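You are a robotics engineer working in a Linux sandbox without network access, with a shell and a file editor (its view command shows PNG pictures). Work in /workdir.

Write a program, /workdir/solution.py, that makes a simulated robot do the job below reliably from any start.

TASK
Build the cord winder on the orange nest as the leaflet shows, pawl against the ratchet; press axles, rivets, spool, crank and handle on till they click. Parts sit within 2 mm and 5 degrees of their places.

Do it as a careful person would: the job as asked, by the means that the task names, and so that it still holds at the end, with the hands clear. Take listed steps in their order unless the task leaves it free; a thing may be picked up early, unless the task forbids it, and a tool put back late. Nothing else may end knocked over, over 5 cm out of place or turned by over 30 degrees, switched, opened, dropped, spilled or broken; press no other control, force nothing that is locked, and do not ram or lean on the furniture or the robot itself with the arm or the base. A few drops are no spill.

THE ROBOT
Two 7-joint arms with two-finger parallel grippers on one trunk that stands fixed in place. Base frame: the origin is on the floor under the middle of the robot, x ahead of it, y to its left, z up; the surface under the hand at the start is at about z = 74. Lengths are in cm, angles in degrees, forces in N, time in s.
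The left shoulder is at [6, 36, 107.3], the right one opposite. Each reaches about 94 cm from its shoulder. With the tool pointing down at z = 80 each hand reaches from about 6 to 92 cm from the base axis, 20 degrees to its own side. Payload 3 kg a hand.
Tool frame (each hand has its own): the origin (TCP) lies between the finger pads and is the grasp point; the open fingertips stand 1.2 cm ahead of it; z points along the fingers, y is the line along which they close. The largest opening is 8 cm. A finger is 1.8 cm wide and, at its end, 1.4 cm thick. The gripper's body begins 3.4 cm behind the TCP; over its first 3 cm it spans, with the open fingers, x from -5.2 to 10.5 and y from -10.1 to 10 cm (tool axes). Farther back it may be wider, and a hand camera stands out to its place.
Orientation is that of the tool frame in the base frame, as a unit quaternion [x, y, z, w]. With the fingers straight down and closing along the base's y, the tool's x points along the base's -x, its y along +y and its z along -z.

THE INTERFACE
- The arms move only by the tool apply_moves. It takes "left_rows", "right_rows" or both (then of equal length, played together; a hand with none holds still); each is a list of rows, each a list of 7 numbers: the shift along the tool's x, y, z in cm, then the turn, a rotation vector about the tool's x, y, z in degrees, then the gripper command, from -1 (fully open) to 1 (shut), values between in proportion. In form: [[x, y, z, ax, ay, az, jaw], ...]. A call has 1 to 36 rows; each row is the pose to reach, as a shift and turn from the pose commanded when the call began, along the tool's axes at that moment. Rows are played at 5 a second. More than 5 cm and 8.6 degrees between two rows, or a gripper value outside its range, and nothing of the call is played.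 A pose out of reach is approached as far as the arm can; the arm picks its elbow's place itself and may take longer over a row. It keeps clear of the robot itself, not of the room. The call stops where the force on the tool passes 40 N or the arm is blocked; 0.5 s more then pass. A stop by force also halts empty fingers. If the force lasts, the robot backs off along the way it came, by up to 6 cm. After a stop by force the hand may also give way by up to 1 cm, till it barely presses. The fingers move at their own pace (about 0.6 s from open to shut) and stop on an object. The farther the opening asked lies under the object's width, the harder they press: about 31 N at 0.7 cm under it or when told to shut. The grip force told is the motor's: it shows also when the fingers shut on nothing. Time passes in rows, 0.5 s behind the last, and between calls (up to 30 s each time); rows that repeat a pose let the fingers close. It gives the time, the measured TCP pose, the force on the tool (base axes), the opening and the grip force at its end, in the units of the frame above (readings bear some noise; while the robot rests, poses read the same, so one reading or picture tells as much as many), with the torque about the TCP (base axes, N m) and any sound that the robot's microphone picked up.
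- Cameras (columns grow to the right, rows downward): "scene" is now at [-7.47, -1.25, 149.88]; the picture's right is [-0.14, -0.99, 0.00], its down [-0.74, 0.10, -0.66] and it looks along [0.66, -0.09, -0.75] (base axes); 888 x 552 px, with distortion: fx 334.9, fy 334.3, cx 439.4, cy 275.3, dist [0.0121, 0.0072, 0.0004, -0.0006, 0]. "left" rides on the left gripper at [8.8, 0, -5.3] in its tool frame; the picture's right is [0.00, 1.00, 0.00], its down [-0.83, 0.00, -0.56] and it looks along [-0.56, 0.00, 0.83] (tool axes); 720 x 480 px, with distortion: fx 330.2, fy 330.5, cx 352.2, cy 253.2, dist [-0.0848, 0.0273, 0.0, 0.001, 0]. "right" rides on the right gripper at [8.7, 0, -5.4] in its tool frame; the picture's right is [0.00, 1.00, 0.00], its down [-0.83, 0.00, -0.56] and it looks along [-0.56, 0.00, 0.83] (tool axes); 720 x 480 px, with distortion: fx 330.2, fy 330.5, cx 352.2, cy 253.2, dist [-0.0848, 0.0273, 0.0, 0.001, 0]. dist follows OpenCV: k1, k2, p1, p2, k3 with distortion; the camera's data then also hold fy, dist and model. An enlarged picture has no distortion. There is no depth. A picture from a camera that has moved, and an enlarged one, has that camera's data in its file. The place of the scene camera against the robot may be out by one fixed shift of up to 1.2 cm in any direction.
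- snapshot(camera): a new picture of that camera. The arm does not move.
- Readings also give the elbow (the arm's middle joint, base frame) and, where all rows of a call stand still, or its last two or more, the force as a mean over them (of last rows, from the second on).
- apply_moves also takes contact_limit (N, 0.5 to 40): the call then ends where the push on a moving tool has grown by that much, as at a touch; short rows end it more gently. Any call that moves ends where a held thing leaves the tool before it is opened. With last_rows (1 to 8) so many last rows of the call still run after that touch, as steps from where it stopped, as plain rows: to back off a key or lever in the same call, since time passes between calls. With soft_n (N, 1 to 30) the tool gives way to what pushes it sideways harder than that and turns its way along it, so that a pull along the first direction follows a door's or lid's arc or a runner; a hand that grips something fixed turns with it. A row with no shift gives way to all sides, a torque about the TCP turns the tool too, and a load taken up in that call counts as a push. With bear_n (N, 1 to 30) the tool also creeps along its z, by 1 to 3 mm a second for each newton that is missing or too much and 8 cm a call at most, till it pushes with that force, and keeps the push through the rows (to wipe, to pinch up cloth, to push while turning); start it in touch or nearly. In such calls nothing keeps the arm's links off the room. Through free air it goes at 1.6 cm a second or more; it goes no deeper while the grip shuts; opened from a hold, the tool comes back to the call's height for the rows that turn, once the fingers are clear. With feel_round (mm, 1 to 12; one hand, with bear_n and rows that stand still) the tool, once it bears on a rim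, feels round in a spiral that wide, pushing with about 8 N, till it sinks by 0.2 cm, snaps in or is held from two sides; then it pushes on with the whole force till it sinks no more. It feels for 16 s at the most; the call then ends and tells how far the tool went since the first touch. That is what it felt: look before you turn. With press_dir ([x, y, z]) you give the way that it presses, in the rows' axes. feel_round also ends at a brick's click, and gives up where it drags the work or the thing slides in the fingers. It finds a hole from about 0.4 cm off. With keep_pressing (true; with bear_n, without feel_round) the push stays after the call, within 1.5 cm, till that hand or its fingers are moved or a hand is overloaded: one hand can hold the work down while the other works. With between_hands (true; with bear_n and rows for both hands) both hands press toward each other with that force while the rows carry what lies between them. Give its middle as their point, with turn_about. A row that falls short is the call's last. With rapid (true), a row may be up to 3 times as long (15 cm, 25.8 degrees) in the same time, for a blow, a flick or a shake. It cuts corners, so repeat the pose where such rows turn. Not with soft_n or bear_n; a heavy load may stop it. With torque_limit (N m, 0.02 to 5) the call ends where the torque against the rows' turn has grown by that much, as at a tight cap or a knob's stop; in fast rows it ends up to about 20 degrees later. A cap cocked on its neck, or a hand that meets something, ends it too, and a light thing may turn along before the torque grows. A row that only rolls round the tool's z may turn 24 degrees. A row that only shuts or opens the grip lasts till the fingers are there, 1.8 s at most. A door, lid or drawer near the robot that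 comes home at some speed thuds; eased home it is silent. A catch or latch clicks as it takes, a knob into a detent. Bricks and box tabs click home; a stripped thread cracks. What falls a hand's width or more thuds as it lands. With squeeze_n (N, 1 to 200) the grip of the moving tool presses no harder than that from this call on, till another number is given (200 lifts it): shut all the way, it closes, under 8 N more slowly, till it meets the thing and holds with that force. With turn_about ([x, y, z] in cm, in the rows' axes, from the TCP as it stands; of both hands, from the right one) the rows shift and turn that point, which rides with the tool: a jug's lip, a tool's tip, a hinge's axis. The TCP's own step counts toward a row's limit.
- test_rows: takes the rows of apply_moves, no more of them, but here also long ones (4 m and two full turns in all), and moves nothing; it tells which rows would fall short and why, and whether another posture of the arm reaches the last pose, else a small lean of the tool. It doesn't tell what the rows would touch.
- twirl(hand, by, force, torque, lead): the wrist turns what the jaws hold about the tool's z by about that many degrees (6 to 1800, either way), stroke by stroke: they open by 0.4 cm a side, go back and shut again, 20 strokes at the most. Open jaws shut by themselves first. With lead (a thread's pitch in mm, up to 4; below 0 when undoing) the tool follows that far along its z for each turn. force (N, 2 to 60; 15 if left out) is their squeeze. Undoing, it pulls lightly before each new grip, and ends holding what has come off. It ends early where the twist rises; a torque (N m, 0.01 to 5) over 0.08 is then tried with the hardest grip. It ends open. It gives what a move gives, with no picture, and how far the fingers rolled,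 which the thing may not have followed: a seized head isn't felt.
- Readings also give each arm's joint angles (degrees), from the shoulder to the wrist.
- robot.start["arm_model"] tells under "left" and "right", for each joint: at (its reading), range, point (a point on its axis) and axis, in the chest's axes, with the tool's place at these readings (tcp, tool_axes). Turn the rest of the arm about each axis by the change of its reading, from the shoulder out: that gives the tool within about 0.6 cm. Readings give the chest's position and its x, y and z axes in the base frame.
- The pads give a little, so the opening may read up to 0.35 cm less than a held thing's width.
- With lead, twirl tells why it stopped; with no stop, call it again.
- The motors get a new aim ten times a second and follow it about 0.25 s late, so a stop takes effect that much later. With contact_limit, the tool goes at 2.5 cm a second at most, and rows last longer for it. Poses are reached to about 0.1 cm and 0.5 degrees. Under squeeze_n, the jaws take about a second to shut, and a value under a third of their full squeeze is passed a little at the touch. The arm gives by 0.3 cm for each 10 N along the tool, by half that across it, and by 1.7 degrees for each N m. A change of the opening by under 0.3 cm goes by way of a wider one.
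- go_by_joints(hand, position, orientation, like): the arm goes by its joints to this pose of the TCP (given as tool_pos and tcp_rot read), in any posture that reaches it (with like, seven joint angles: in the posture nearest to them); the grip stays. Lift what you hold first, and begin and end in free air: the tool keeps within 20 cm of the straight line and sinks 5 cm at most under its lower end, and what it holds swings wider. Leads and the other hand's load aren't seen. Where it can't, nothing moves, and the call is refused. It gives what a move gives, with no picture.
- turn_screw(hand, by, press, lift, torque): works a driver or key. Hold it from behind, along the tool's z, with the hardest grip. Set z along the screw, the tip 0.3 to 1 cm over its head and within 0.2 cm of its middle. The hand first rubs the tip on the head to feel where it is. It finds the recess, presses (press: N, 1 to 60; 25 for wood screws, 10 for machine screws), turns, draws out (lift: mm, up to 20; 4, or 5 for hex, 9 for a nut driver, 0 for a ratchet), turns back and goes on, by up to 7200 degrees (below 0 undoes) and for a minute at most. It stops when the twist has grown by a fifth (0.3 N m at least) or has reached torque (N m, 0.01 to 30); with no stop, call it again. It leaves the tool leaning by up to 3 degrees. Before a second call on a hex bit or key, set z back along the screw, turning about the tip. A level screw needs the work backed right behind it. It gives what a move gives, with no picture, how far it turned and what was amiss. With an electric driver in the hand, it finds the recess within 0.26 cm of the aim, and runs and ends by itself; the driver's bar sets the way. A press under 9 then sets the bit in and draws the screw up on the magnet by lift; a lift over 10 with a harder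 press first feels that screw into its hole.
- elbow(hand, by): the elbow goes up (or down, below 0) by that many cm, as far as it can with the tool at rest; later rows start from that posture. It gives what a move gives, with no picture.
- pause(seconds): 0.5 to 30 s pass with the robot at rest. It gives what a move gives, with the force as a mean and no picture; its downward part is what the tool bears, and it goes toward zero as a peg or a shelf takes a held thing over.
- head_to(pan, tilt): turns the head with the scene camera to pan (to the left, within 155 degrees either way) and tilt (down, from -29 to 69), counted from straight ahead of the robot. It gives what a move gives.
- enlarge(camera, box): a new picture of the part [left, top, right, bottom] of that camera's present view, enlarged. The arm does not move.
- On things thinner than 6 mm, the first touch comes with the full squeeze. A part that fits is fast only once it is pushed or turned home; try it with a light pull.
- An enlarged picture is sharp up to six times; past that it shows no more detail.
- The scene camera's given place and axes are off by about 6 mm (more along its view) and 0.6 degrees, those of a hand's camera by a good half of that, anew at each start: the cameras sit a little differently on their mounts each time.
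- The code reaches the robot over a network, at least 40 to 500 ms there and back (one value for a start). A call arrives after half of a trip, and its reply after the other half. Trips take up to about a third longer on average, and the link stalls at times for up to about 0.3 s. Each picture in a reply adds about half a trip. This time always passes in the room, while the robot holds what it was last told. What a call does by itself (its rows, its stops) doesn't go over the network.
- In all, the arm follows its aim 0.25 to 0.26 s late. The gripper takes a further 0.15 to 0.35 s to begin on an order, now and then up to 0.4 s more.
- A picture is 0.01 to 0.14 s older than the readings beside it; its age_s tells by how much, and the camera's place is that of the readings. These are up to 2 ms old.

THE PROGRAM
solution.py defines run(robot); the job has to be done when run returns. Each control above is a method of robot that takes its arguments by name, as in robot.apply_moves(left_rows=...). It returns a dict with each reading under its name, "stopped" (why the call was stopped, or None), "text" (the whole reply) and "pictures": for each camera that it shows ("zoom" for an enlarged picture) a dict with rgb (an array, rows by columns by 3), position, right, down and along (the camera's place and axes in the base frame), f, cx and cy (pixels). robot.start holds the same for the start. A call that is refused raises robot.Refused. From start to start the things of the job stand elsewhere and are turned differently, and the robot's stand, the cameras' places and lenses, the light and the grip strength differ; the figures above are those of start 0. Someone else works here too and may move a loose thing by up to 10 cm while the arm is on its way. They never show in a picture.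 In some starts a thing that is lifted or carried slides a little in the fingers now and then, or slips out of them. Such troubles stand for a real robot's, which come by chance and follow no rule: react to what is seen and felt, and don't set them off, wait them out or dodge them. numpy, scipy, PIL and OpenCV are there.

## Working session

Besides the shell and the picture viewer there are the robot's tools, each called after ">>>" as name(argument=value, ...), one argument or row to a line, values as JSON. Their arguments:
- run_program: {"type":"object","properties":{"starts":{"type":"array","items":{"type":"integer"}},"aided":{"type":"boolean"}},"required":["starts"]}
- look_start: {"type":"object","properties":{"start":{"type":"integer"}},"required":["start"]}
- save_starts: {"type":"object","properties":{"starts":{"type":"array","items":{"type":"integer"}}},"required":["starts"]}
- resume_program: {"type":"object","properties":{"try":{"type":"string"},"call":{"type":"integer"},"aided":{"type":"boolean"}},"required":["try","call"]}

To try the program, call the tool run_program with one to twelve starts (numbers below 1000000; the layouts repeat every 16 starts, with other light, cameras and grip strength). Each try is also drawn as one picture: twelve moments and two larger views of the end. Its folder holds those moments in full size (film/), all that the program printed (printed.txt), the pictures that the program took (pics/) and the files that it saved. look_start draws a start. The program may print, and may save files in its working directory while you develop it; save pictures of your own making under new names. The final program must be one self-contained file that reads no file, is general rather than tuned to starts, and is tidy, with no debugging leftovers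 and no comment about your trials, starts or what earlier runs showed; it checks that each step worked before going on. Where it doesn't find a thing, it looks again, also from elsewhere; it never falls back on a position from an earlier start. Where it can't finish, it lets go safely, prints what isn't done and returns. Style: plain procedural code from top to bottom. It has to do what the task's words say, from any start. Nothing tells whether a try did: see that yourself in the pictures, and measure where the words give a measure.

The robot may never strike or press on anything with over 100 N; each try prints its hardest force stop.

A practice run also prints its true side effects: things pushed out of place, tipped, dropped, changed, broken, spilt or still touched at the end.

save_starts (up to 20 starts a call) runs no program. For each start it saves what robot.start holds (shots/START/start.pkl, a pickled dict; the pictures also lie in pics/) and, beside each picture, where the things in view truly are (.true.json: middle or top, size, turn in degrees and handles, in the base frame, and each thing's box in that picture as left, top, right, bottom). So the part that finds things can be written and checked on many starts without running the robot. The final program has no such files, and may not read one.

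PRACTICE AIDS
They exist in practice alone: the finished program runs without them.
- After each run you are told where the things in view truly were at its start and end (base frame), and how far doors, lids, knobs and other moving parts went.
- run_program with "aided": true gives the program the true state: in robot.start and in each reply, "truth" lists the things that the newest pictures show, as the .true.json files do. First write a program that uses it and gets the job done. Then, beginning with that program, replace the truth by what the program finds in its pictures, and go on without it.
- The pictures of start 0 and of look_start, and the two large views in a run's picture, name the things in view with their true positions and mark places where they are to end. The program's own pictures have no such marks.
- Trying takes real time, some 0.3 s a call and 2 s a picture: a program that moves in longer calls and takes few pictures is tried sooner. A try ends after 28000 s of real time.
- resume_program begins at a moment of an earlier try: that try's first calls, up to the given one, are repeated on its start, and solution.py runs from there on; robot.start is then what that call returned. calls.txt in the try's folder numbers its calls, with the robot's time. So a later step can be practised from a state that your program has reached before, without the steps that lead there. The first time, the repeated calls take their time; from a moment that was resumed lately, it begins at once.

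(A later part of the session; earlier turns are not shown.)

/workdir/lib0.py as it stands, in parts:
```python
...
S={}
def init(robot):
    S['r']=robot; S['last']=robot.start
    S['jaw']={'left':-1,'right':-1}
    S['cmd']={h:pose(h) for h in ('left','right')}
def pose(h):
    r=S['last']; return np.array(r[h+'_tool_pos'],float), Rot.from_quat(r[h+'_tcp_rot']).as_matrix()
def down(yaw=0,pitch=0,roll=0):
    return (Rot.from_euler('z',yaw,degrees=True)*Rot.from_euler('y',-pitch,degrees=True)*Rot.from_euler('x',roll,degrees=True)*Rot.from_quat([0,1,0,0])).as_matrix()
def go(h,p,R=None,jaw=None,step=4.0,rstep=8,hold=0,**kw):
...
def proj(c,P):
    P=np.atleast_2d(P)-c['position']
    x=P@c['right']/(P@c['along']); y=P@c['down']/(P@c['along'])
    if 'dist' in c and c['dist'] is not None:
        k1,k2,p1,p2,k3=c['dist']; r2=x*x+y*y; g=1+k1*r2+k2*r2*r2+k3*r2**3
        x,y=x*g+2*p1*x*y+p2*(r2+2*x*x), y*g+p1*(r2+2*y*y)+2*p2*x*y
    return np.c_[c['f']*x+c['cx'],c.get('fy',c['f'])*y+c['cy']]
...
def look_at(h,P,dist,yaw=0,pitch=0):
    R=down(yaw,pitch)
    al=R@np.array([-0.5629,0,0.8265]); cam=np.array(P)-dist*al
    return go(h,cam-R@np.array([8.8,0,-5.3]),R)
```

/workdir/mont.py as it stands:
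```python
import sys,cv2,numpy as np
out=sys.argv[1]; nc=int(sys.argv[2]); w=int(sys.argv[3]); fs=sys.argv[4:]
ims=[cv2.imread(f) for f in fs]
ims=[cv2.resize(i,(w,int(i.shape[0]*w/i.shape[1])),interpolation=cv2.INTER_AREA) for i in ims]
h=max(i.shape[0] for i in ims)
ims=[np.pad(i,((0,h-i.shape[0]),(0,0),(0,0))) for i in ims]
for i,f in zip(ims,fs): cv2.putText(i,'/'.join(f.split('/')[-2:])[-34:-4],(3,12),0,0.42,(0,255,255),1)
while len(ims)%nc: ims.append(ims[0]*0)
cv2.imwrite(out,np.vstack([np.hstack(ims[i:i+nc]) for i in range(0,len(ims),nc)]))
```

>>> run_program(
  starts=[11],
  aided=true,
)

```text
start 11: the program ran to its end; ended at 55 s after 47 calls; force stops 0; side effects: none; picture: runs/005_start11/film.png
truly, at the start (base frame, cm): white gear case middle [85.6, -0.4, 75.7], turned -75.0 degrees; clear gear cover middle [85.0, -18.9, 75.3], turned -101.0 degrees; blue drive gear middle [67.2, -45.2, 75.8], turned -163.0 degrees; green idler gear middle [66.4, -29.3, 75.8], turned -161.0 degrees; yellow ratchet gear middle [73.2, -33.7, 77.0], turned 36.0 degrees; long black pawl middle [84.1, 25.3, 74.7], turned 49.0 degrees; brass spacer middle [88.4, 15.3, 74.4], turned -68.0 degrees; brass spacer middle [56.4, 18.2, 74.4], turned 24.0 degrees; steel axle middle [76.3, -5.0, 74.4], turned -69.0 degrees; steel axle middle [53.5, -1.7, 75.7], turned 127.0 degrees; steel axle middle [61.8, -1.2, 74.4], turned 109.0 degrees; steel axle middle [53.9, 22.2, 75.7], turned -41.0 degrees; black push rivet middle [70.2, 25.5, 74.9], turned 128.0 degrees; black push rivet middle [61.6, -6.9, 74.9], turned 118.0 degrees; black push rivet middle [72.9, -19.9, 74.9], turned -78.0 degrees; black push rivet middle [59.2, 9.9, 74.9], turned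 179.0 degrees
truly, at the end (base frame, cm): white gear case middle [85.6, -0.4, 75.7], turned -75.0 degrees; clear gear cover middle [85.0, -18.9, 75.3], turned -101.0 degrees; blue drive gear middle [67.2, -45.2, 75.8], turned -163.0 degrees; green idler gear middle [66.4, -29.3, 75.8], turned -161.0 degrees; yellow ratchet gear middle [73.2, -33.7, 77.0], turned 36.0 degrees; long black pawl middle [84.1, 25.3, 74.7], turned 49.0 degrees; brass spacer middle [88.4, 15.3, 74.4], turned -68.0 degrees; brass spacer middle [56.4, 18.2, 74.4], turned 24.0 degrees; steel axle middle [76.3, -5.0, 74.4], turned -69.0 degrees; steel axle middle [53.5, -1.7, 75.7], turned 127.0 degrees; steel axle middle [61.8, -1.2, 74.4], turned 109.0 degrees; steel axle middle [53.9, 22.2, 75.7], turned -41.0 degrees; black push rivet middle [70.2, 25.5, 74.9], turned 128.0 degrees; black push rivet middle [61.6, -6.9, 74.9], turned 118.0 degrees; black push rivet middle [72.9, -19.9, 74.9], turned -78.0 degrees; black push rivet middle [59.2, 9.9, 74.9], turned 179.0 degrees
nest right 0 0 cmd [59.91 -7.   94.7 ] [59.97, -6.68, 94.7] [0.0, 1.0, -0.002, -0.001] 0.256 t 1.2 0.7
nest right 0 -20 cmd [67.07 -7.   96.29] [67.17, -6.78, 96.23] [-0.002, 0.985, 0.002, -0.173] 0.333 t 2.3 0.8
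nest right 0 20 cmd [52.11 -7.   91.92] [52.35, -6.86, 91.79] [0.0, 0.984, 0.0, 0.175] 0.169 t 3.7 0.6
nest right -45 0 cmd [62.28 -1.28 94.7 ] [62.24, -1.34, 94.8] [0.383, 0.924, -0.002, 0.0] 0.231 t 4.9 0.6
nest right -90 0 cmd [68.    2.21 96.35] [68.03, 2.17, 96.36] [0.707, 0.707, -0.003, -0.001] 0.362 t 6.2 0.8
nest right -90 -15 cmd [ 68.    -2.26 101.79] [67.89, -2.24, 101.57] [0.699, 0.703, 0.09, -0.092] 0.417 t 7.3 0.5
nest right -30 -10 cmd [ 61.9   -3.48 101.27] [61.89, -3.57, 101.32] [0.259, 0.962, 0.022, -0.083] 0.203 t 8.5 0.6
nest right 45 0 cmd [ 62.28 -12.72  94.7 ] [62.35, -12.75, 94.58] [-0.383, 0.924, -0.001, 0.001] 0.164 t 10.0 0.8
nest right 90 0 cmd [ 68.   -16.21  96.35] [68.0, -16.26, 96.33] [0.708, -0.706, 0.001, 0.002] 0.303 t 11.4 0.6
nest right 90 -15 cmd [ 68.   -11.74 101.79] [67.93, -11.76, 101.66] [-0.701, 0.702, -0.093, -0.092] 0.117 t 12.4 0.5
nest right 20 -10 cmd [65.24 -8.   92.16] [65.2, -7.95, 92.2] [-0.169, 0.982, -0.013, -0.086] 0.529 t 13.8 0.9
nest left 0 0 cmd [59.91 -7.   94.7 ] [60.12, -7.32, 94.58] [-0.001, 1.0, 0.001, -0.001] 0.198 t 16.5 0.9
nest left 0 -20 cmd [67.07 -7.   96.29] [66.45, -7.15, 96.01] [0.001, 0.988, -0.001, -0.157] 1.948 t 17.9 0.6
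nest left 0 20 cmd [52.11 -7.   91.92] [51.49, -7.0, 91.23] [-0.002, 0.981, -0.001, 0.193] 2.275 t 19.2 0.6
nest left -45 0 cmd [62.28 -1.28 94.7 ] [61.53, -1.35, 94.45] [0.386, 0.922, 0.004, 0.016] 1.94 t 20.4 0.8
nest left -90 0 cmd [68.    2.21 96.35] [67.18, 2.11, 96.15] [0.708, 0.706, 0.012, 0.014] 2.119 t 21.8 0.6
nest left -90 -15 cmd [ 68.    -2.26 101.79] [67.24, -2.21, 101.82] [0.698, 0.704, 0.102, -0.079] 1.948 t 22.7 0.5
nest left -30 -10 cmd [ 61.9   -3.48 101.27] [61.01, -3.51, 101.01] [0.255, 0.964, 0.029, -0.065] 2.351 t 23.8 0.8
nest left 45 0 cmd [ 62.28 -12.72  94.7 ] [61.54, -12.64, 94.41] [-0.383, 0.923, -0.008, 0.017] 2.155 t 25.4 0.6
nest left 90 0 cmd [ 68.   -16.21  96.35] [67.19, -16.25, 96.01] [-0.706, 0.708, -0.014, 0.012] 2.119 t 27.2 0.9
nest left 90 -15 cmd [ 68.   -11.74 101.79] [66.98, -11.55, 101.61] [-0.698, 0.704, -0.107, -0.08] 2.249 t 28.4 0.5
nest left 20 -10 cmd [65.24 -8.   92.16] [64.69, -8.11, 92.0] [-0.172, 0.983, -0.017, -0.07] 1.842 t 29.7 0.6
```

```bash
cd /workdir; d=$(ls -d runs/*|tail -1); cat $d/printed.txt; python3 mont.py pics/a.png 5 300 $d/pics/*zoom.png
```

```text
nest right 0 0 cmd [59.91 -7.   94.7 ] [59.97, -6.68, 94.7] [0.0, 1.0, -0.002, -0.001] 0.256 t 1.2 0.7
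nest right 0 -20 cmd [67.07 -7.   96.29] [67.17, -6.78, 96.23] [-0.002, 0.985, 0.002, -0.173] 0.333 t 2.3 0.8
nest right 0 20 cmd [52.11 -7.   91.92] [52.35, -6.86, 91.79] [0.0, 0.984, 0.0, 0.175] 0.169 t 3.7 0.6
nest right -45 0 cmd [62.28 -1.28 94.7 ] [62.24, -1.34, 94.8] [0.383, 0.924, -0.002, 0.0] 0.231 t 4.9 0.6
nest right -90 0 cmd [68.    2.21 96.35] [68.03, 2.17, 96.36] [0.707, 0.707, -0.003, -0.001] 0.362 t 6.2 0.8
nest right -90 -15 cmd [ 68.    -2.26 101.79] [67.89, -2.24, 101.57] [0.699, 0.703, 0.09, -0.092] 0.417 t 7.3 0.5
nest right -30 -10 cmd [ 61.9   -3.48 101.27] [61.89, -3.57, 101.32] [0.259, 0.962, 0.022, -0.083] 0.203 t 8.5 0.6
nest right 45 0 cmd [ 62.28 -12.72  94.7 ] [62.35, -12.75, 94.58] [-0.383, 0.924, -0.001, 0.001] 0.164 t 10.0 0.8
nest right 90 0 cmd [ 68.   -16.21  96.35] [68.0, -16.26, 96.33] [0.708, -0.706, 0.001, 0.002] 0.303 t 11.4 0.6
nest right 90 -15 cmd [ 68.   -11.74 101.79] [67.93, -11.76, 101.66] [-0.701, 0.702, -0.093, -0.092] 0.117 t 12.4 0.5
nest right 20 -10 cmd [65.24 -8.   92.16] [65.2, -7.95, 92.2] [-0.169, 0.982, -0.013, -0.086] 0.529 t 13.8 0.9
nest left 0 0 cmd [59.91 -7.   94.7 ] [60.12, -7.32, 94.58] [-0.001, 1.0, 0.001, -0.001] 0.198 t 16.5 0.9
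nest left 0 -20 cmd [67.07 -7.   96.29] [66.45, -7.15, 96.01] [0.001, 0.988, -0.001, -0.157] 1.948 t 17.9 0.6
nest left 0 20 cmd [52.11 -7.   91.92] [51.49, -7.0, 91.23] [-0.002, 0.981, -0.001, 0.193] 2.275 t 19.2 0.6
nest left -45 0 cmd [62.28 -1.28 94.7 ] [61.53, -1.35, 94.45] [0.386, 0.922, 0.004, 0.016] 1.94 t 20.4 0.8
nest left -90 0 cmd [68.    2.21 96.35] [67.18, 2.11, 96.15] [0.708, 0.706, 0.012, 0.014] 2.119 t 21.8 0.6
nest left -90 -15 cmd [ 68.    -2.26 101.79] [67.24, -2.21, 101.82] [0.698, 0.704, 0.102, -0.079] 1.948 t 22.7 0.5
nest left -30 -10 cmd [ 61.9   -3.48 101.27] [61.01, -3.51, 101.01] [0.255, 0.964, 0.029, -0.065] 2.351 t 23.8 0.8
nest left 45 0 cmd [ 62.28 -12.72  94.7 ] [61.54, -12.64, 94.41] [-0.383, 0.923, -0.008, 0.017] 2.155 t 25.4 0.6
nest left 90 0 cmd [ 68.   -16.21  96.35] [67.19, -16.25, 96.01] [-0.706, 0.708, -0.014, 0.012] 2.119 t 27.2 0.9
nest left 90 -15 cmd [ 68.   -11.74 101.79] [66.98, -11.55, 101.61] [-0.698, 0.704, -0.107, -0.08] 2.249 t 28.4 0.5
nest left 20 -10 cmd [65.24 -8.   92.16] [64.69, -8.11, 92.0] [-0.172, 0.983, -0.017, -0.07] 1.842 t 29.7 0.6
```

View /workdir/pics/a.png

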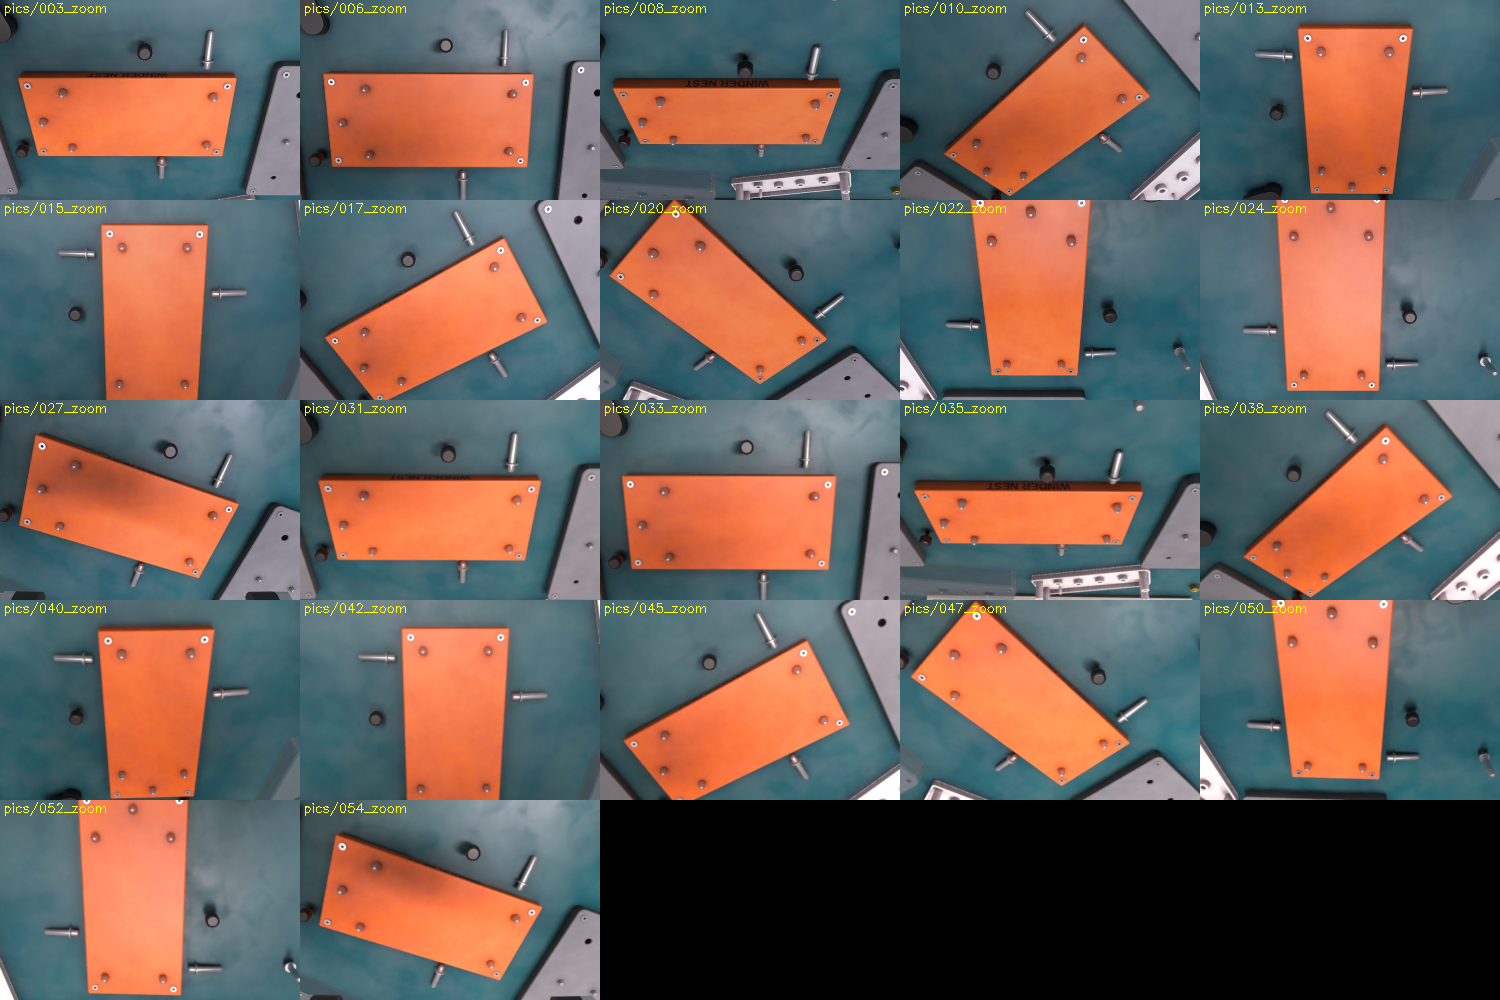

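```bash
cd /workdir; cat > cal_test.py <<'E'
import pickle,numpy as np,cv2
from lib0 import *
from scipy.optimize import least_squares
D=pickle.load(open('runs/005_start11/D.pkl','rb'))
def back(c,uv,z):
    d=c['along']+c['right']*(uv[0]-c['cx'])/c['f']+c['down']*(uv[1]-c['cy'])/c['f']
    return c['position']+d*(z-c['position'][2])/d[2]
def rect(c,P,half,res):
    g=np.arange(-half,half+res/2,res); X,Y=np.meshgrid(g,g)
    uv=proj(c,np.c_[X.ravel()+P[0],Y.ravel()+P[1],np.full(X.size,P[2])]).reshape(*X.shape,2).astype(np.float32)
    return cv2.remap(c['rgb'],uv[...,0],uv[...,1],cv2.INTER_CUBIC),g,uv
c=D[1][2]
print({k:v for k,v in c.items() if k!='rgb'}, c['rgb'].shape)
P0=[back(c,np.array(p)*2.4,75.3) for p in [(31,81),(227,83),(38,160),(221,161)]]
print(np.round(P0,2))
obs=[];T=[]
for i,(n,h,c,r) in enumerate(D):
    row=[]
    for j,P in enumerate(P0):
        im,g,uv=rect(c,P,1.4,0.02)
        b=im[...,2].astype(np.float32)-0.5*im[...,0]
        k=np.arange(-25,26)*0.02; rr=np.hypot(*np.meshgrid(k,k))
        t=(np.clip((0.3-rr)/0.04+.5,0,1)-np.clip((0.11-rr)/0.04+.5,0,1)*0.8).astype(np.float32)
        m=cv2.matchTemplate(b,t,cv2.TM_CCOEFF_NORMED); _,mx,_,(x,y)=cv2.minMaxLoc(m)
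        if mx>0.7 and 0<x<m.shape[1]-1 and 0<y<m.shape[0]-1:
            dx=(m[y,x-1]-m[y,x+1])/(2*(m[y,x-1]-2*m[y,x]+m[y,x+1])); dy=(m[y-1,x]-m[y+1,x])/(2*(m[y-1,x]-2*m[y,x]+m[y+1,x]))
            Q=P+np.array([g[x+25]+dx*.02,g[y+25]+dy*.02,0]); u=proj(c,Q)[0]
            if 15<u[0]<705 and 15<u[1]<465:
                obs.append((i,j,u)); cv2.circle(im,(x+25,y+25),2,(0,255,0),-1)
        row.append(im)
    T.append(np.vstack(row))
cv2.imwrite('pics/a.png',np.vstack([np.hstack(T[:11]),np.hstack(T[11:])])[...,::-1])
def corr(c,x):
    R=np.c_[c['right'],c['down'],c['along']]; R2=R@Rot.from_rotvec(x[3:6]).as_matrix()
    d=dict(c); d['position']=c['position']+R@x[:3]; d['right'],d['down'],d['along']=R2.T
    if len(x)>6:
        d['f']=c['f']*(1+x[6]); d['cx']=c['cx']+x[7]*c['f']; d['cy']=c['cy']+x[8]*c['f']
    return d
for nk in (6,9):
  def res(x):
    o=[]
    for i,j,u in obs:
        h=D[i][1]=='left'; c=corr(D[i][2],x[h*nk:h*nk+nk]); P=x[2*nk+3*j:2*nk+3*j+3]
        o.append((proj(c,P)[0]-u)*np.linalg.norm(P-c['position'])/c['f']*10)
    return np.ravel(o)
  s=least_squares(res,np.r_[np.zeros(2*nk),np.ravel(P0)])
  print(len(obs),'rms mm',np.sqrt(np.mean(s.fun**2)));print(s.x[:2*nk].reshape(2,nk).round(4)); print(s.x[2*nk:].reshape(4,3).round(3))
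  print(np.sqrt(np.diag(np.linalg.inv(s.jac.T@s.jac)))[:2*nk].round(4)*np.sqrt(np.mean(s.fun**2)).round(2))
  if nk==6:
    F=s.fun.reshape(-1,2)
    for i in range(len(D)): print(i,[F[k].round(2).tolist() for k,o in enumerate(obs) if o[0]==i])
for n,h,c,r in D:
    R=Rot.from_quat(r[h+'_tcp_rot']).as_matrix()
    print(h,(R.T@(c['position']-r[h+'_tool_pos'])).round(2),(R.T@c['along']).round(4),(R.T@c['right']).round(4))
E
python3 cal_test.py
```

```text
{'position': array([ 60.9 ,  -6.79, 104.15]), 'right': array([-0.004 ,  1.    ,  0.0048]), 'down': array([0.9691, 0.0027, 0.2466]), 'along': array([ 0.2466,  0.0056, -0.9691]), 'f': 750.9, 'cx': 351.3, 'cy': 275.8, 'age_s': 0.04} (482, 720, 3)
[[ 65.04 -17.3   75.3 ]
 [ 65.16   0.85  75.3 ]
 [ 72.86 -17.29  75.3 ]
 [ 72.93   0.78  75.3 ]]Traceback (most recent call last):
  File "/workdir/cal_test.py", line 24, in <module>
    m=cv2.matchTemplate(b,t,cv2.TM_CCOEFF_NORMED); _,mx,_,(x,y)=cv2.minMaxLoc(m)
cv2.error: OpenCV(4.12.0) /io/opencv/modules/imgproc/src/templmatch.cpp:1168: error: (-215:Assertion failed) (depth == CV_8U || depth == CV_32F) && type == _templ.type() && _img.dims() <= 2 in function 'matchTemplate'
```

View /workdir/pics/a.png

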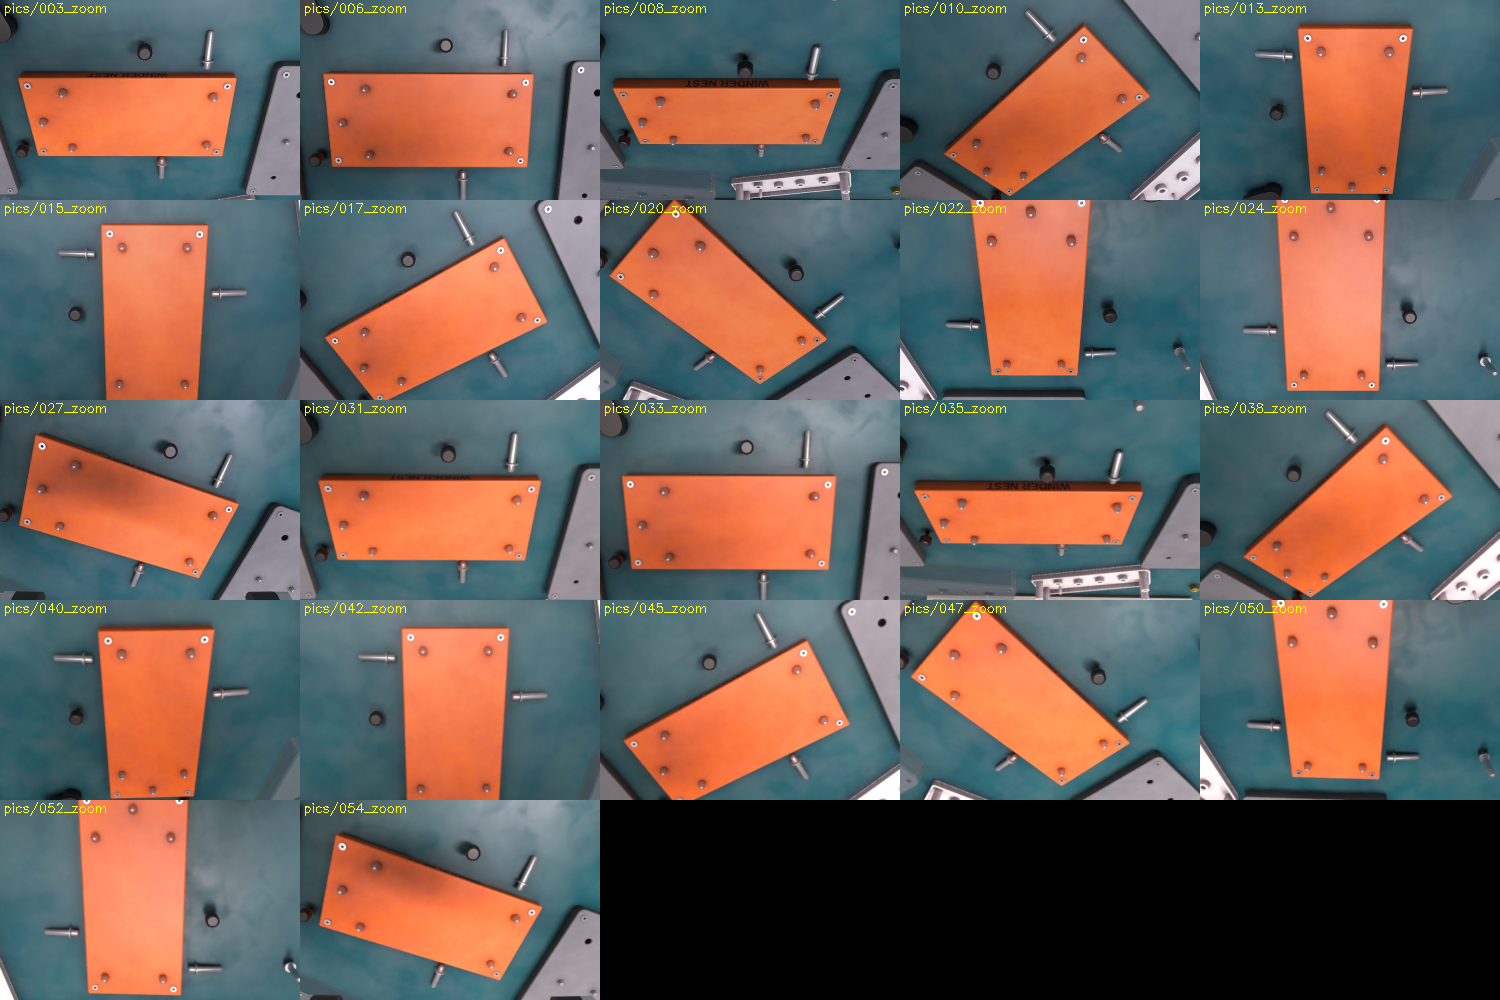

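```bash
cd /workdir; sed -i 's/b=im\[...,2\].astype(np.float32)-0.5\*im\[...,0\]/b=im[...,2].astype(np.float32)/' cal_test.py; python3 cal_test.py | cut -c1-150
```

```text
{'position': array([ 60.9 ,  -6.79, 104.15]), 'right': array([-0.004 ,  1.    ,  0.0048]), 'down': array([0.9691, 0.0027, 0.2466]), 'along': array([ 0
[[ 65.04 -17.3   75.3 ]
 [ 65.16   0.85  75.3 ]
 [ 72.86 -17.29  75.3 ]
 [ 72.93   0.78  75.3 ]]
73 rms mm 0.3033863686437913
[[-0.0424 -0.3064 -0.5284 -0.0075 -0.0025  0.0012]
 [-0.042  -0.1874 -0.1765  0.0037 -0.004  -0.0019]]
[[ 65.023 -17.634  75.183]
 [ 65.035   0.732  75.219]
 [ 73.018 -17.644  75.168]
 [ 73.025   0.727  75.2  ]]
[0.05028 0.04227 0.13341 0.0012  0.0015  0.00249 0.04971 0.04305 0.1323
 0.00123 0.0015  0.00249]
0 [[-0.29, -0.13], [0.04, -0.03], [-0.3, -0.04], [-0.07, -0.07]]
1 [[0.0, 0.09], [-0.11, 0.04], [0.06, 0.07], [-0.14, -0.04]]
2 [[-0.19, 0.12], [0.14, 0.23], [-0.25, 0.16], [-0.02, 0.2]]
3 [[-0.16, 0.25], [-0.06, 0.43], [-0.16, 0.1], [-0.17, 0.39]]
4 [[0.3, 0.17], [0.4, 0.52], [0.33, 0.07], [0.46, 0.48]]
5 [[-0.06, 0.06], [-0.11, -0.05]]
6 [[-0.17, 0.04], [-0.29, 0.12], [-0.36, 0.05]]
7 [[0.09, -0.33], [0.18, -0.2], [-0.07, -0.28], [0.11, -0.28]]
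8 [[0.54, -0.29], [0.52, -0.21]]
9 [[0.39, -0.24], [0.37, -0.19]]
10 [[-0.17, -0.36], [-0.16, -0.18], [-0.24, -0.32], [-0.31, -0.29]]
11 [[0.28, 0.35], [0.43, 0.29], [0.28, 0.58], [0.49, 0.51]]
12 [[0.49, 0.24], [-0.07, 0.09], [0.5, 0.11], [0.02, -0.0]]
13 [[0.3, -0.24], [0.15, -0.24], [0.23, -0.08], [0.16, -0.12]]
14 [[-0.73, -0.37], [-0.63, -0.46], [-0.7, -0.22], [-0.68, -0.42]]
15 [[-0.1, -0.46], [-0.0, -0.27], [-0.03, -0.52]]
16 [[-0.28, -0.44], [-0.33, -0.59]]
17 [[0.52, 0.36], [0.28, 0.19], [0.4, 0.23]]
18 [[0.04, -0.02], [0.2, 0.03], [0.13, 0.05], [0.26, 0.14]]
19 [[-0.9, 0.2], [-0.79, 0.19]]
20 [[-0.27, -0.09], [-0.33, -0.14]]
21 [[0.27, 0.18], [0.07, 0.32], [0.2, 0.18], [0.06, 0.36]]
73 rms mm 0.2661411621630155
[[-4.060e-02 -3.051e-01 -4.644e-01 -8.800e-03 -1.240e-02  5.000e-04
   1.300e-03 -1.050e-02  1.400e-03]
 [-5.660e-02 -1.857e-01 -1.102e-01  4.100e-03  1.070e-02 -3.000e-03
  -7.000e-04  1.510e-02 -3.000e-04]]
[[ 65.043 -17.606  75.183]
 [ 65.034   0.713  75.216]
 [ 73.009 -17.607  75.173]
 [ 73.008   0.715  75.196]]
[0.046683 0.039069 0.164997 0.007371 0.004482 0.002592 0.010098 0.004239
 0.007533 0.046386 0.039285 0.15444  0.007398 0.004536 0.002592 0.010611
 0.00432  0.007533]
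right [ 8.58  0.05 -5.27] [-0.5622  0.002   0.8271] [ 8.0e-04  1.0e+00 -1.9e-03]
right [ 8.59  0.05 -5.31] [-5.621e-01  3.000e-04  8.271e-01] [8.e-04 1.e+00 1.e-04]
right [ 8.62  0.04 -5.24] [-5.604e-01  4.000e-04  8.281e-01] [9.e-04 1.e+00 2.e-04]
right [ 8.65  0.07 -5.27] [-0.5601  0.0021  0.8285] [ 2.5e-03  1.0e+00 -8.0e-04]
right [ 8.69  0.03 -5.27] [-5.622e-01  1.000e-04  8.270e-01] [6.e-04 1.e+00 3.e-04]
right [ 8.65  0.08 -5.34] [-5.616e-01 -5.000e-04  8.273e-01] [-1.1e-03  1.0e+00 -2.0e-04]
right [ 8.61  0.08 -5.31] [-5.605e-01  3.000e-04  8.281e-01] [1.e-03 1.e+00 4.e-04]
right [ 8.6 -0.  -5.3] [-0.5622  0.001   0.8269] [ 1.3e-03  1.0e+00 -3.0e-04]
right [ 8.61 -0.03 -5.28] [-5.636e-01 -5.000e-04  8.260e-01] [-1.9e-03  1.0e+00 -8.0e-04]
right [ 8.57 -0.04 -5.29] [-5.627e-01  4.000e-04  8.267e-01] [ 2.e-04  1.e+00 -2.e-04]
right [ 8.55  0.04 -5.31] [-0.5616  0.0019  0.8274] [3.8e-03 1.0e+00 3.0e-04]
left [ 8.67 -0.07 -5.26] [-5.616e-01 -1.000e-04  8.274e-01] [-1.1e-03  1.0e+00 -7.0e-04]
left [ 8.69 -0.02 -5.41] [-0.5616 -0.      0.8274] [2.e-04 1.e+00 2.e-04]
left [ 8.67 -0.04 -5.37] [-0.5619 -0.001   0.8272] [-8.e-04  1.e+00  8.e-04]
left [ 8.63  0.04 -5.35] [-0.5619  0.0029  0.8272] [ 4.3e-03  1.0e+00 -7.0e-04]
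left [ 8.66  0.01 -5.36] [-5.614e-01  5.000e-04  8.275e-01] [2.100e-03 9.999e-01 8.000e-04]
left [ 8.51  0.05 -5.39] [-5.577e-01 -8.000e-04  8.300e-01] [-2.2e-03  1.0e+00 -6.0e-04]
left [ 8.64 -0.01 -5.33] [-5.608e-01 -7.000e-04  8.280e-01] [-1.2e-03  1.0e+00 -1.0e-04]
left [ 8.66 -0.02 -5.37] [-5.615e-01 -8.000e-04  8.274e-01] [-1.7e-03  1.0e+00 -2.0e-04]
left [ 8.72  0.02 -5.34] [-5.639e-01  3.000e-04  8.259e-01] [ 2.e-04  1.e+00 -3.e-04]
left [ 8.65 -0.04 -5.32] [-5.646e-01  5.000e-04  8.253e-01] [2.e-03 1.e+00 6.e-04]
left [ 8.69 -0.02 -5.31] [-0.5627  0.      0.8266] [8.0000e-04 1.0001e+00 5.0000e-04]
```

```bash
cd /workdir; cat > solution.py <<'E'
import sys,time; sys.path.insert(0,'/workdir')
from lib0 import *
def run(robot):
    init(robot); t0=time.time()
    D=[]
    def err(h): 
        p,R=pose(h); return (p-S['cmd'][h][0]).round(2),Rot.from_matrix(R@S['cmd'][h][1].T).as_rotvec(degrees=True).round(2)
    def shot(n,h,P,half,dist,yaw,pitch):
        r0=look_at(h,P,dist,yaw,pitch); e=[err(h)[0]]
        for k in range(2):
            r0=S['last']=robot.pause(seconds=0.5); e.append(err(h)[0])
        t=time.time()
        R=pose(h)[1]; c={'position':pose(h)[0]+R@np.array([8.8,0,-5.3]),'right':R[:,1],'down':R@[-.8265,0,-.5629],'along':R@[-.5629,0,.8265],'f':330,'cx':360,'cy':240}
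        u,v=proj(c,P)[0]; w=half*330/dist
        r=robot.enlarge(camera=h,box=[int(u-w),int(v-w/1.5),int(u+w),int(v+w/1.5)])
        D.append((n,h,r['pictures']['zoom'],{k:v for k,v in r0.items() if k!='pictures'}))
        print(h,yaw,pitch,*e,err(h)[1])
    N=[69,-8.4,75.2]
    go('left',[45,40,110])
    for h in ['right','left']:
        for yaw,pitch,dist in [(0,0,30),(0,-10,30),(0,20,32),(-45,0,30),(-90,0,32),(-90,-15,36),(-30,-10,36),(45,0,30),(90,0,32),(90,-15,36),(20,-5,26)]:
            shot('nest',h,N,16,dist,yaw,pitch)
        go(h,[45,40 if h=='left' else -40,110],down())
    pickle.dump(D,open('D.pkl','wb'))
    h='right'
    go(h,[60,-10,90],down(),hold=5); print(err(h))
    for d in [(0.03,0,0)]*5+[(-0.03,0,0)]*5+[(0,0.03,0)]*5+[(0,-0.03,0)]*5+[(0,0,-0.03)]*5+[(0,0,0.03)]*5+[(0,0,-2),(0,0,2)]:
        go(h,S['cmd'][h][0]+d,hold=2); print(d,*err(h))
    print(robot.test_rows(right_rows=[[-30,0,10,0,0,0,-1]]))
E
```

```text
(no output)
```

>>> run_program(
  starts=[11],
  aided=true,
)

```text
start 11: the program ran to its end; ended at 142 s after 125 calls; force stops 0; side effects: none; picture: runs/006_start11/film.png
truly, at the start (base frame, cm): white gear case middle [85.6, -0.4, 75.7], turned -75.0 degrees; clear gear cover middle [85.0, -18.9, 75.3], turned -101.0 degrees; blue drive gear middle [67.2, -45.2, 75.8], turned -163.0 degrees; green idler gear middle [66.4, -29.3, 75.8], turned -161.0 degrees; yellow ratchet gear middle [73.2, -33.7, 77.0], turned 36.0 degrees; long black pawl middle [84.1, 25.3, 74.7], turned 49.0 degrees; brass spacer middle [88.4, 15.3, 74.4], turned -68.0 degrees; brass spacer middle [56.4, 18.2, 74.4], turned 24.0 degrees; steel axle middle [76.3, -5.0, 74.4], turned -69.0 degrees; steel axle middle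 [53.5, -1.7, 75.7], turned 127.0 degrees; steel axle middle [61.8, -1.2, 74.4], turned 109.0 degrees; steel axle middle [53.9, 22.2, 75.7], turned -41.0 degrees; black push rivet middle [70.2, 25.5, 74.9], turned 128.0 degrees; black push rivet middle [61.6, -6.9, 74.9], turned 118.0 degrees; black push rivet middle [72.9, -19.9, 74.9], turned -78.0 degrees; black push rivet middle [59.2, 9.9, 74.9], turned 179.0 degrees
truly, at the end (base frame, cm): white gear case middle [85.6, -0.4, 75.7], turned -75.0 degrees; clear gear cover middle [85.0, -18.9, 75.3], turned -101.0 degrees; blue drive gear middle [67.2, -45.2, 75.8], turned -163.0 degrees; green idler gear middle [66.4, -29.3, 75.8], turned -161.0 degrees; yellow ratchet gear middle [73.2, -33.7, 77.0], turned 36.0 degrees; long black pawl middle [84.1, 25.3, 74.7], turned 49.0 degrees; brass spacer middle [88.4, 15.3, 74.4], turned -68.0 degrees; brass spacer middle [56.4, 18.2, 74.4], turned 24.0 degrees; steel axle middle [76.3, -5.0, 74.4], turned -69.0 degrees; steel axle middle [53.5, -1.7, 75.7], turned 127.0 degrees; steel axle middle [61.8, -1.2, 74.4], turned 109.0 degrees; steel axle middle [53.9, 22.2, 75.7], turned -41.0 degrees; black push rivet middle [70.2, 25.5, 74.9], turned 128.0 degrees; black push rivet middle [61.6, -6.9, 74.9], turned 118.0 degrees; black push rivet middle [72.9, -19.9, 74.9], turned -78.0 degrees; black push rivet middle [59.2, 9.9, 74.9], turned 179.0 degrees
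ld fall short: row 1 (row 1: the arm is stretched; short by 8.1 cm and 0.0 degrees; no clear posture reaches the last pose from here)', 'right hand would fall short': 'row 1 (row 1: the arm is stretched; short by 8.1 cm and 0.0 degrees; no clear posture reaches the last pose from here)', 'truth': [{'name': 'white gear case', 'centre': [85.6, -0.4, 75.7], 'size': [16.0, 5.8, 3.4], 'yaw': -75.0, 'tilt': 0, 'foot_top_z': [74.0, 77.4]}, {'name': 'clear gear cover', 'centre': [85.0, -18.9, 75.3], 'size': [16.0, 5.8, 2.7], 'yaw': -101.0, 'tilt': 0, 'foot_top_z': [74.0, 76.7]}, {'name': 'blue drive gear', 'centre': [67.2, -45.2, 75.8], 'size': [4.8, 4.8, 3.7], 'yaw': -163.0, 'tilt': 0, 'foot_top_z': [74.0, 77.7]}, {'name': 'green idler gear', 'centre': [66.4, -29.3, 75.8], 'size': [4.2, 4.2, 1.3], 'yaw': -161.0, 'tilt': 0, 'foot_top_z': [75.2, 76.5]}, {'name': 'yellow ratchet gear', 'centre': [73.2, -33.7, 77.0], 'size': [3.6, 3.6, 3.7], 'yaw': 36.0, 'tilt': 0, 'foot_top_z': [75.2, 78.9]}, {'name': 'long black pawl', 'centre': [84.1, 25.3, 74.7], 'size': [2.1, 3.0, 1.3], 'yaw': 49.0, 'tilt': 0, 'foot_top_z': [74.0, 75.3]}, {'name': 'brass spacer', 'centre': [88.4, 15.3, 74.4], 'size': [1.2, 1.2, 0.8], 'yaw': -68.0, 'tilt': 0, 'foot_top_z': [74.0, 74.8]}, {'name': 'brass spacer', 'centre': [56.4, 18.2, 74.4], 'size': [1.2, 1.2, 0.8], 'yaw': 24.0, 'tilt': 0, 'foot_top_z': [74.0, 74.8]}, {'name': 'steel axle', 'centre': [76.3, -5.0, 74.4], 'size': [1.1, 1.1, 3.4], 'yaw': -69.0, 'tilt': 96, 'foot_top_z': [73.6, 75.3]}, {'name': 'steel axle', 'centre': [53.5, -1.7, 75.7], 'size': [1.1, 1.1, 3.4], 'yaw': 127.0, 'tilt': 0, 'foot_top_z': [74.0, 77.4]}, {'name': 'steel axle', 'centre': [61.8, -1.2, 74.4], 'size': [1.1, 1.1, 3.4], 'yaw': 109.0, 'tilt': 96, 'foot_top_z': [73.6, 75.3]}, {'name':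 'steel axle', 'centre': [53.9, 22.2, 75.7], 'size': [1.1, 1.1, 3.4], 'yaw': -41.0, 'tilt': 0, 'foot_top_z': [74.0, 77.4]}, {'name': 'black push rivet', 'centre': [70.2, 25.5, 74.9], 'size': [1.3, 1.3, 1.9], 'yaw': 128.0, 'tilt': 0, 'foot_top_z': [74.0, 75.9]}, {'name': 'black push rivet', 'centre': [61.6, -6.9, 74.9], 'size': [1.3, 1.3, 1.9], 'yaw': 118.0, 'tilt': 0, 'foot_top_z': [74.0, 75.9]}, {'name': 'black push rivet', 'centre': [72.9, -19.9, 74.9], 'size': [1.3, 1.3, 1.9], 'yaw': -78.0, 'tilt': 0, 'foot_top_z': [74.0, 75.9]}, {'name': 'black push rivet', 'centre': [59.2, 9.9, 74.9], 'size': [1.3, 1.3, 1.9], 'yaw': 179.0, 'tilt': 0, 'foot_top_z': [74.0, 75.9]}], 'pictures': {}}
```

```bash
cd /workdir; d=$(ls -d runs/*|tail -1); head -24 $d/printed.txt; sed -i "s#runs/005_start11#$d#" cal_test.py;  python3 cal_test.py | cut -c1-150 | head -58
```

```text
right 0 0 [0.08 0.43 0.07] [0.09 0.36 0.06] [0.09 0.36 0.06] [0. 0. 0.]
right 0 -10 [ 0.02  0.32 -0.01] [ 0.05  0.32 -0.04] [ 0.05  0.32 -0.04] [ 0.   -0.02  0.  ]
right 0 20 [ 0.43  0.34 -0.02] [0.44 0.38 0.03] [0.44 0.38 0.03] [-0.09 -0.15 -0.13]
right -45 0 [-0.03 -0.06  0.11] [-0.01 -0.06  0.1 ] [-0.01 -0.06  0.1 ] [-0.17  0.19  0.08]
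right -90 0 [ 0.02 -0.08 -0.02] [ 0.02 -0.08  0.02] [ 0.02 -0.08  0.02] [ 0.   -0.16  0.16]
right -90 -15 [-0.01  0.09 -0.17] [-0.01  0.09 -0.15] [-0.01  0.09 -0.15] [-0.06  0.17 -0.06]
right -30 -10 [-0.03  0.03  0.1 ] [-0.02  0.04  0.09] [-0.02  0.04  0.08] [ 0.05 -0.04  0.11]
right 45 0 [ 0.09  0.09 -0.13] [ 0.08  0.11 -0.12] [ 0.08  0.11 -0.13] [-0.02 -0.26 -0.08]
right 90 0 [-0.05  0.03 -0.03] [-0.06  0.05 -0.02] [-0.06  0.05 -0.02] [-0.24 -0.24  0.08]
right 90 -15 [ 0.05 -0.02 -0.13] [-0.04  0.15 -0.12] [-0.04  0.14 -0.12] [-0.03 -0.1  -0.15]
right 20 -5 [-0.07  0.21 -0.01] [-0.07  0.17  0.01] [-0.07  0.17  0.01] [-0.07  0.11  0.06]
left 0 0 [ 0.38 -0.16 -0.1 ] [ 0.36 -0.12 -0.16] [ 0.36 -0.12 -0.16] [0.   0.   0.11]
left 0 -10 [ 0.15 -0.11 -0.08] [ 0.19 -0.09 -0.12] [ 0.19 -0.09 -0.12] [ 0.1  -0.13 -0.12]
left 0 20 [0.06 0.04 0.16] [0.01 0.01 0.18] [0.01 0.02 0.18] [ 0.23 -0.04  0.04]
left -45 0 [-0.06 -0.12  0.07] [-0.01 -0.02  0.12] [-0.01 -0.02  0.12] [ 0.06 -0.15 -0.03]
left -90 0 [-0.05 -0.04 -0.02] [-0.06 -0.07  0.02] [-0.06 -0.07  0.01] [0.08 0.08 0.16]
left -90 -15 [ 0.11 -0.18  0.18] [ 0.13 -0.09  0.15] [ 0.13 -0.1   0.15] [ 0.03 -0.1   0.15]
left -30 -10 [ 0.04 -0.03  0.12] [ 0.03 -0.06  0.11] [ 0.03 -0.06  0.12] [0.25 0.27 0.08]
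left 45 0 [-0.13  0.05  0.01] [-0.11  0.06  0.03] [-0.11  0.06  0.03] [-0.19  0.17 -0.08]
left 90 0 [-2.25  1.34 -0.77] [-2.24  1.34 -0.75] [-2.24  1.34 -0.76] [ -0.08   0.08 -17.09]
left 90 -15 [-1.03  1.33 -0.69] [-0.86  1.45 -0.62] [-0.86  1.45 -0.62] [  0.13   0.   -16.82]
left 20 -5 [ 0.18  2.17 -0.52] [ 0.23  2.17 -0.61] [ 0.23  2.17 -0.61] [ -0.11   0.03 -17.01]
(array([-0.17,  0.39,  0.31]), array([ 0.23,  0.11, -0.11]))
(0.03, 0, 0) [-0.13  0.26  0.18] [ 0.23  0.11 -0.11]
{'position': array([ 56.93,  -8.04, 102.45]), 'right': array([-3.0e-04,  1.0e+00,  1.1e-03]), 'down': array([ 9.121e-01, -3.000e-04,  4.099e-01]), 'al
[[ 65.51 -20.06  75.3 ]
 [ 65.73   0.36  75.3 ]
 [ 75.28 -20.93  75.3 ]
 [ 75.43   0.81  75.3 ]]
22 rms mm 0.15494046011993798
[[ 0.0311 -0.1022 -0.8371 -0.0032 -0.0037 -0.003 ]
 [-0.0517 -0.2452 -0.6129  0.0015 -0.0048  0.0035]]
[[ 1.117210e+02 -8.639500e+01 -1.706892e+03]
 [ 6.499800e+01  8.200000e-01  7.530900e+01]
 [ 7.528300e+01 -2.093200e+01  7.530000e+01]
 [ 7.543500e+01  8.150000e-01  7.530000e+01]]Traceback (most recent call last):
  File "/workdir/cal_test.py", line 48, in <module>
    print(np.sqrt(np.diag(np.linalg.inv(s.jac.T@s.jac)))[:2*nk].round(4)*np.sqrt(np.mean(s.fun**2)).round(2))
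                          ~~~~~~~~~~~~~^^^^^^^^^^^^^^^
    ainv = _umath_linalg.inv(a, signature=signature)
    raise LinAlgError("Singular matrix")
numpy.linalg.LinAlgError: Singular matrix
```

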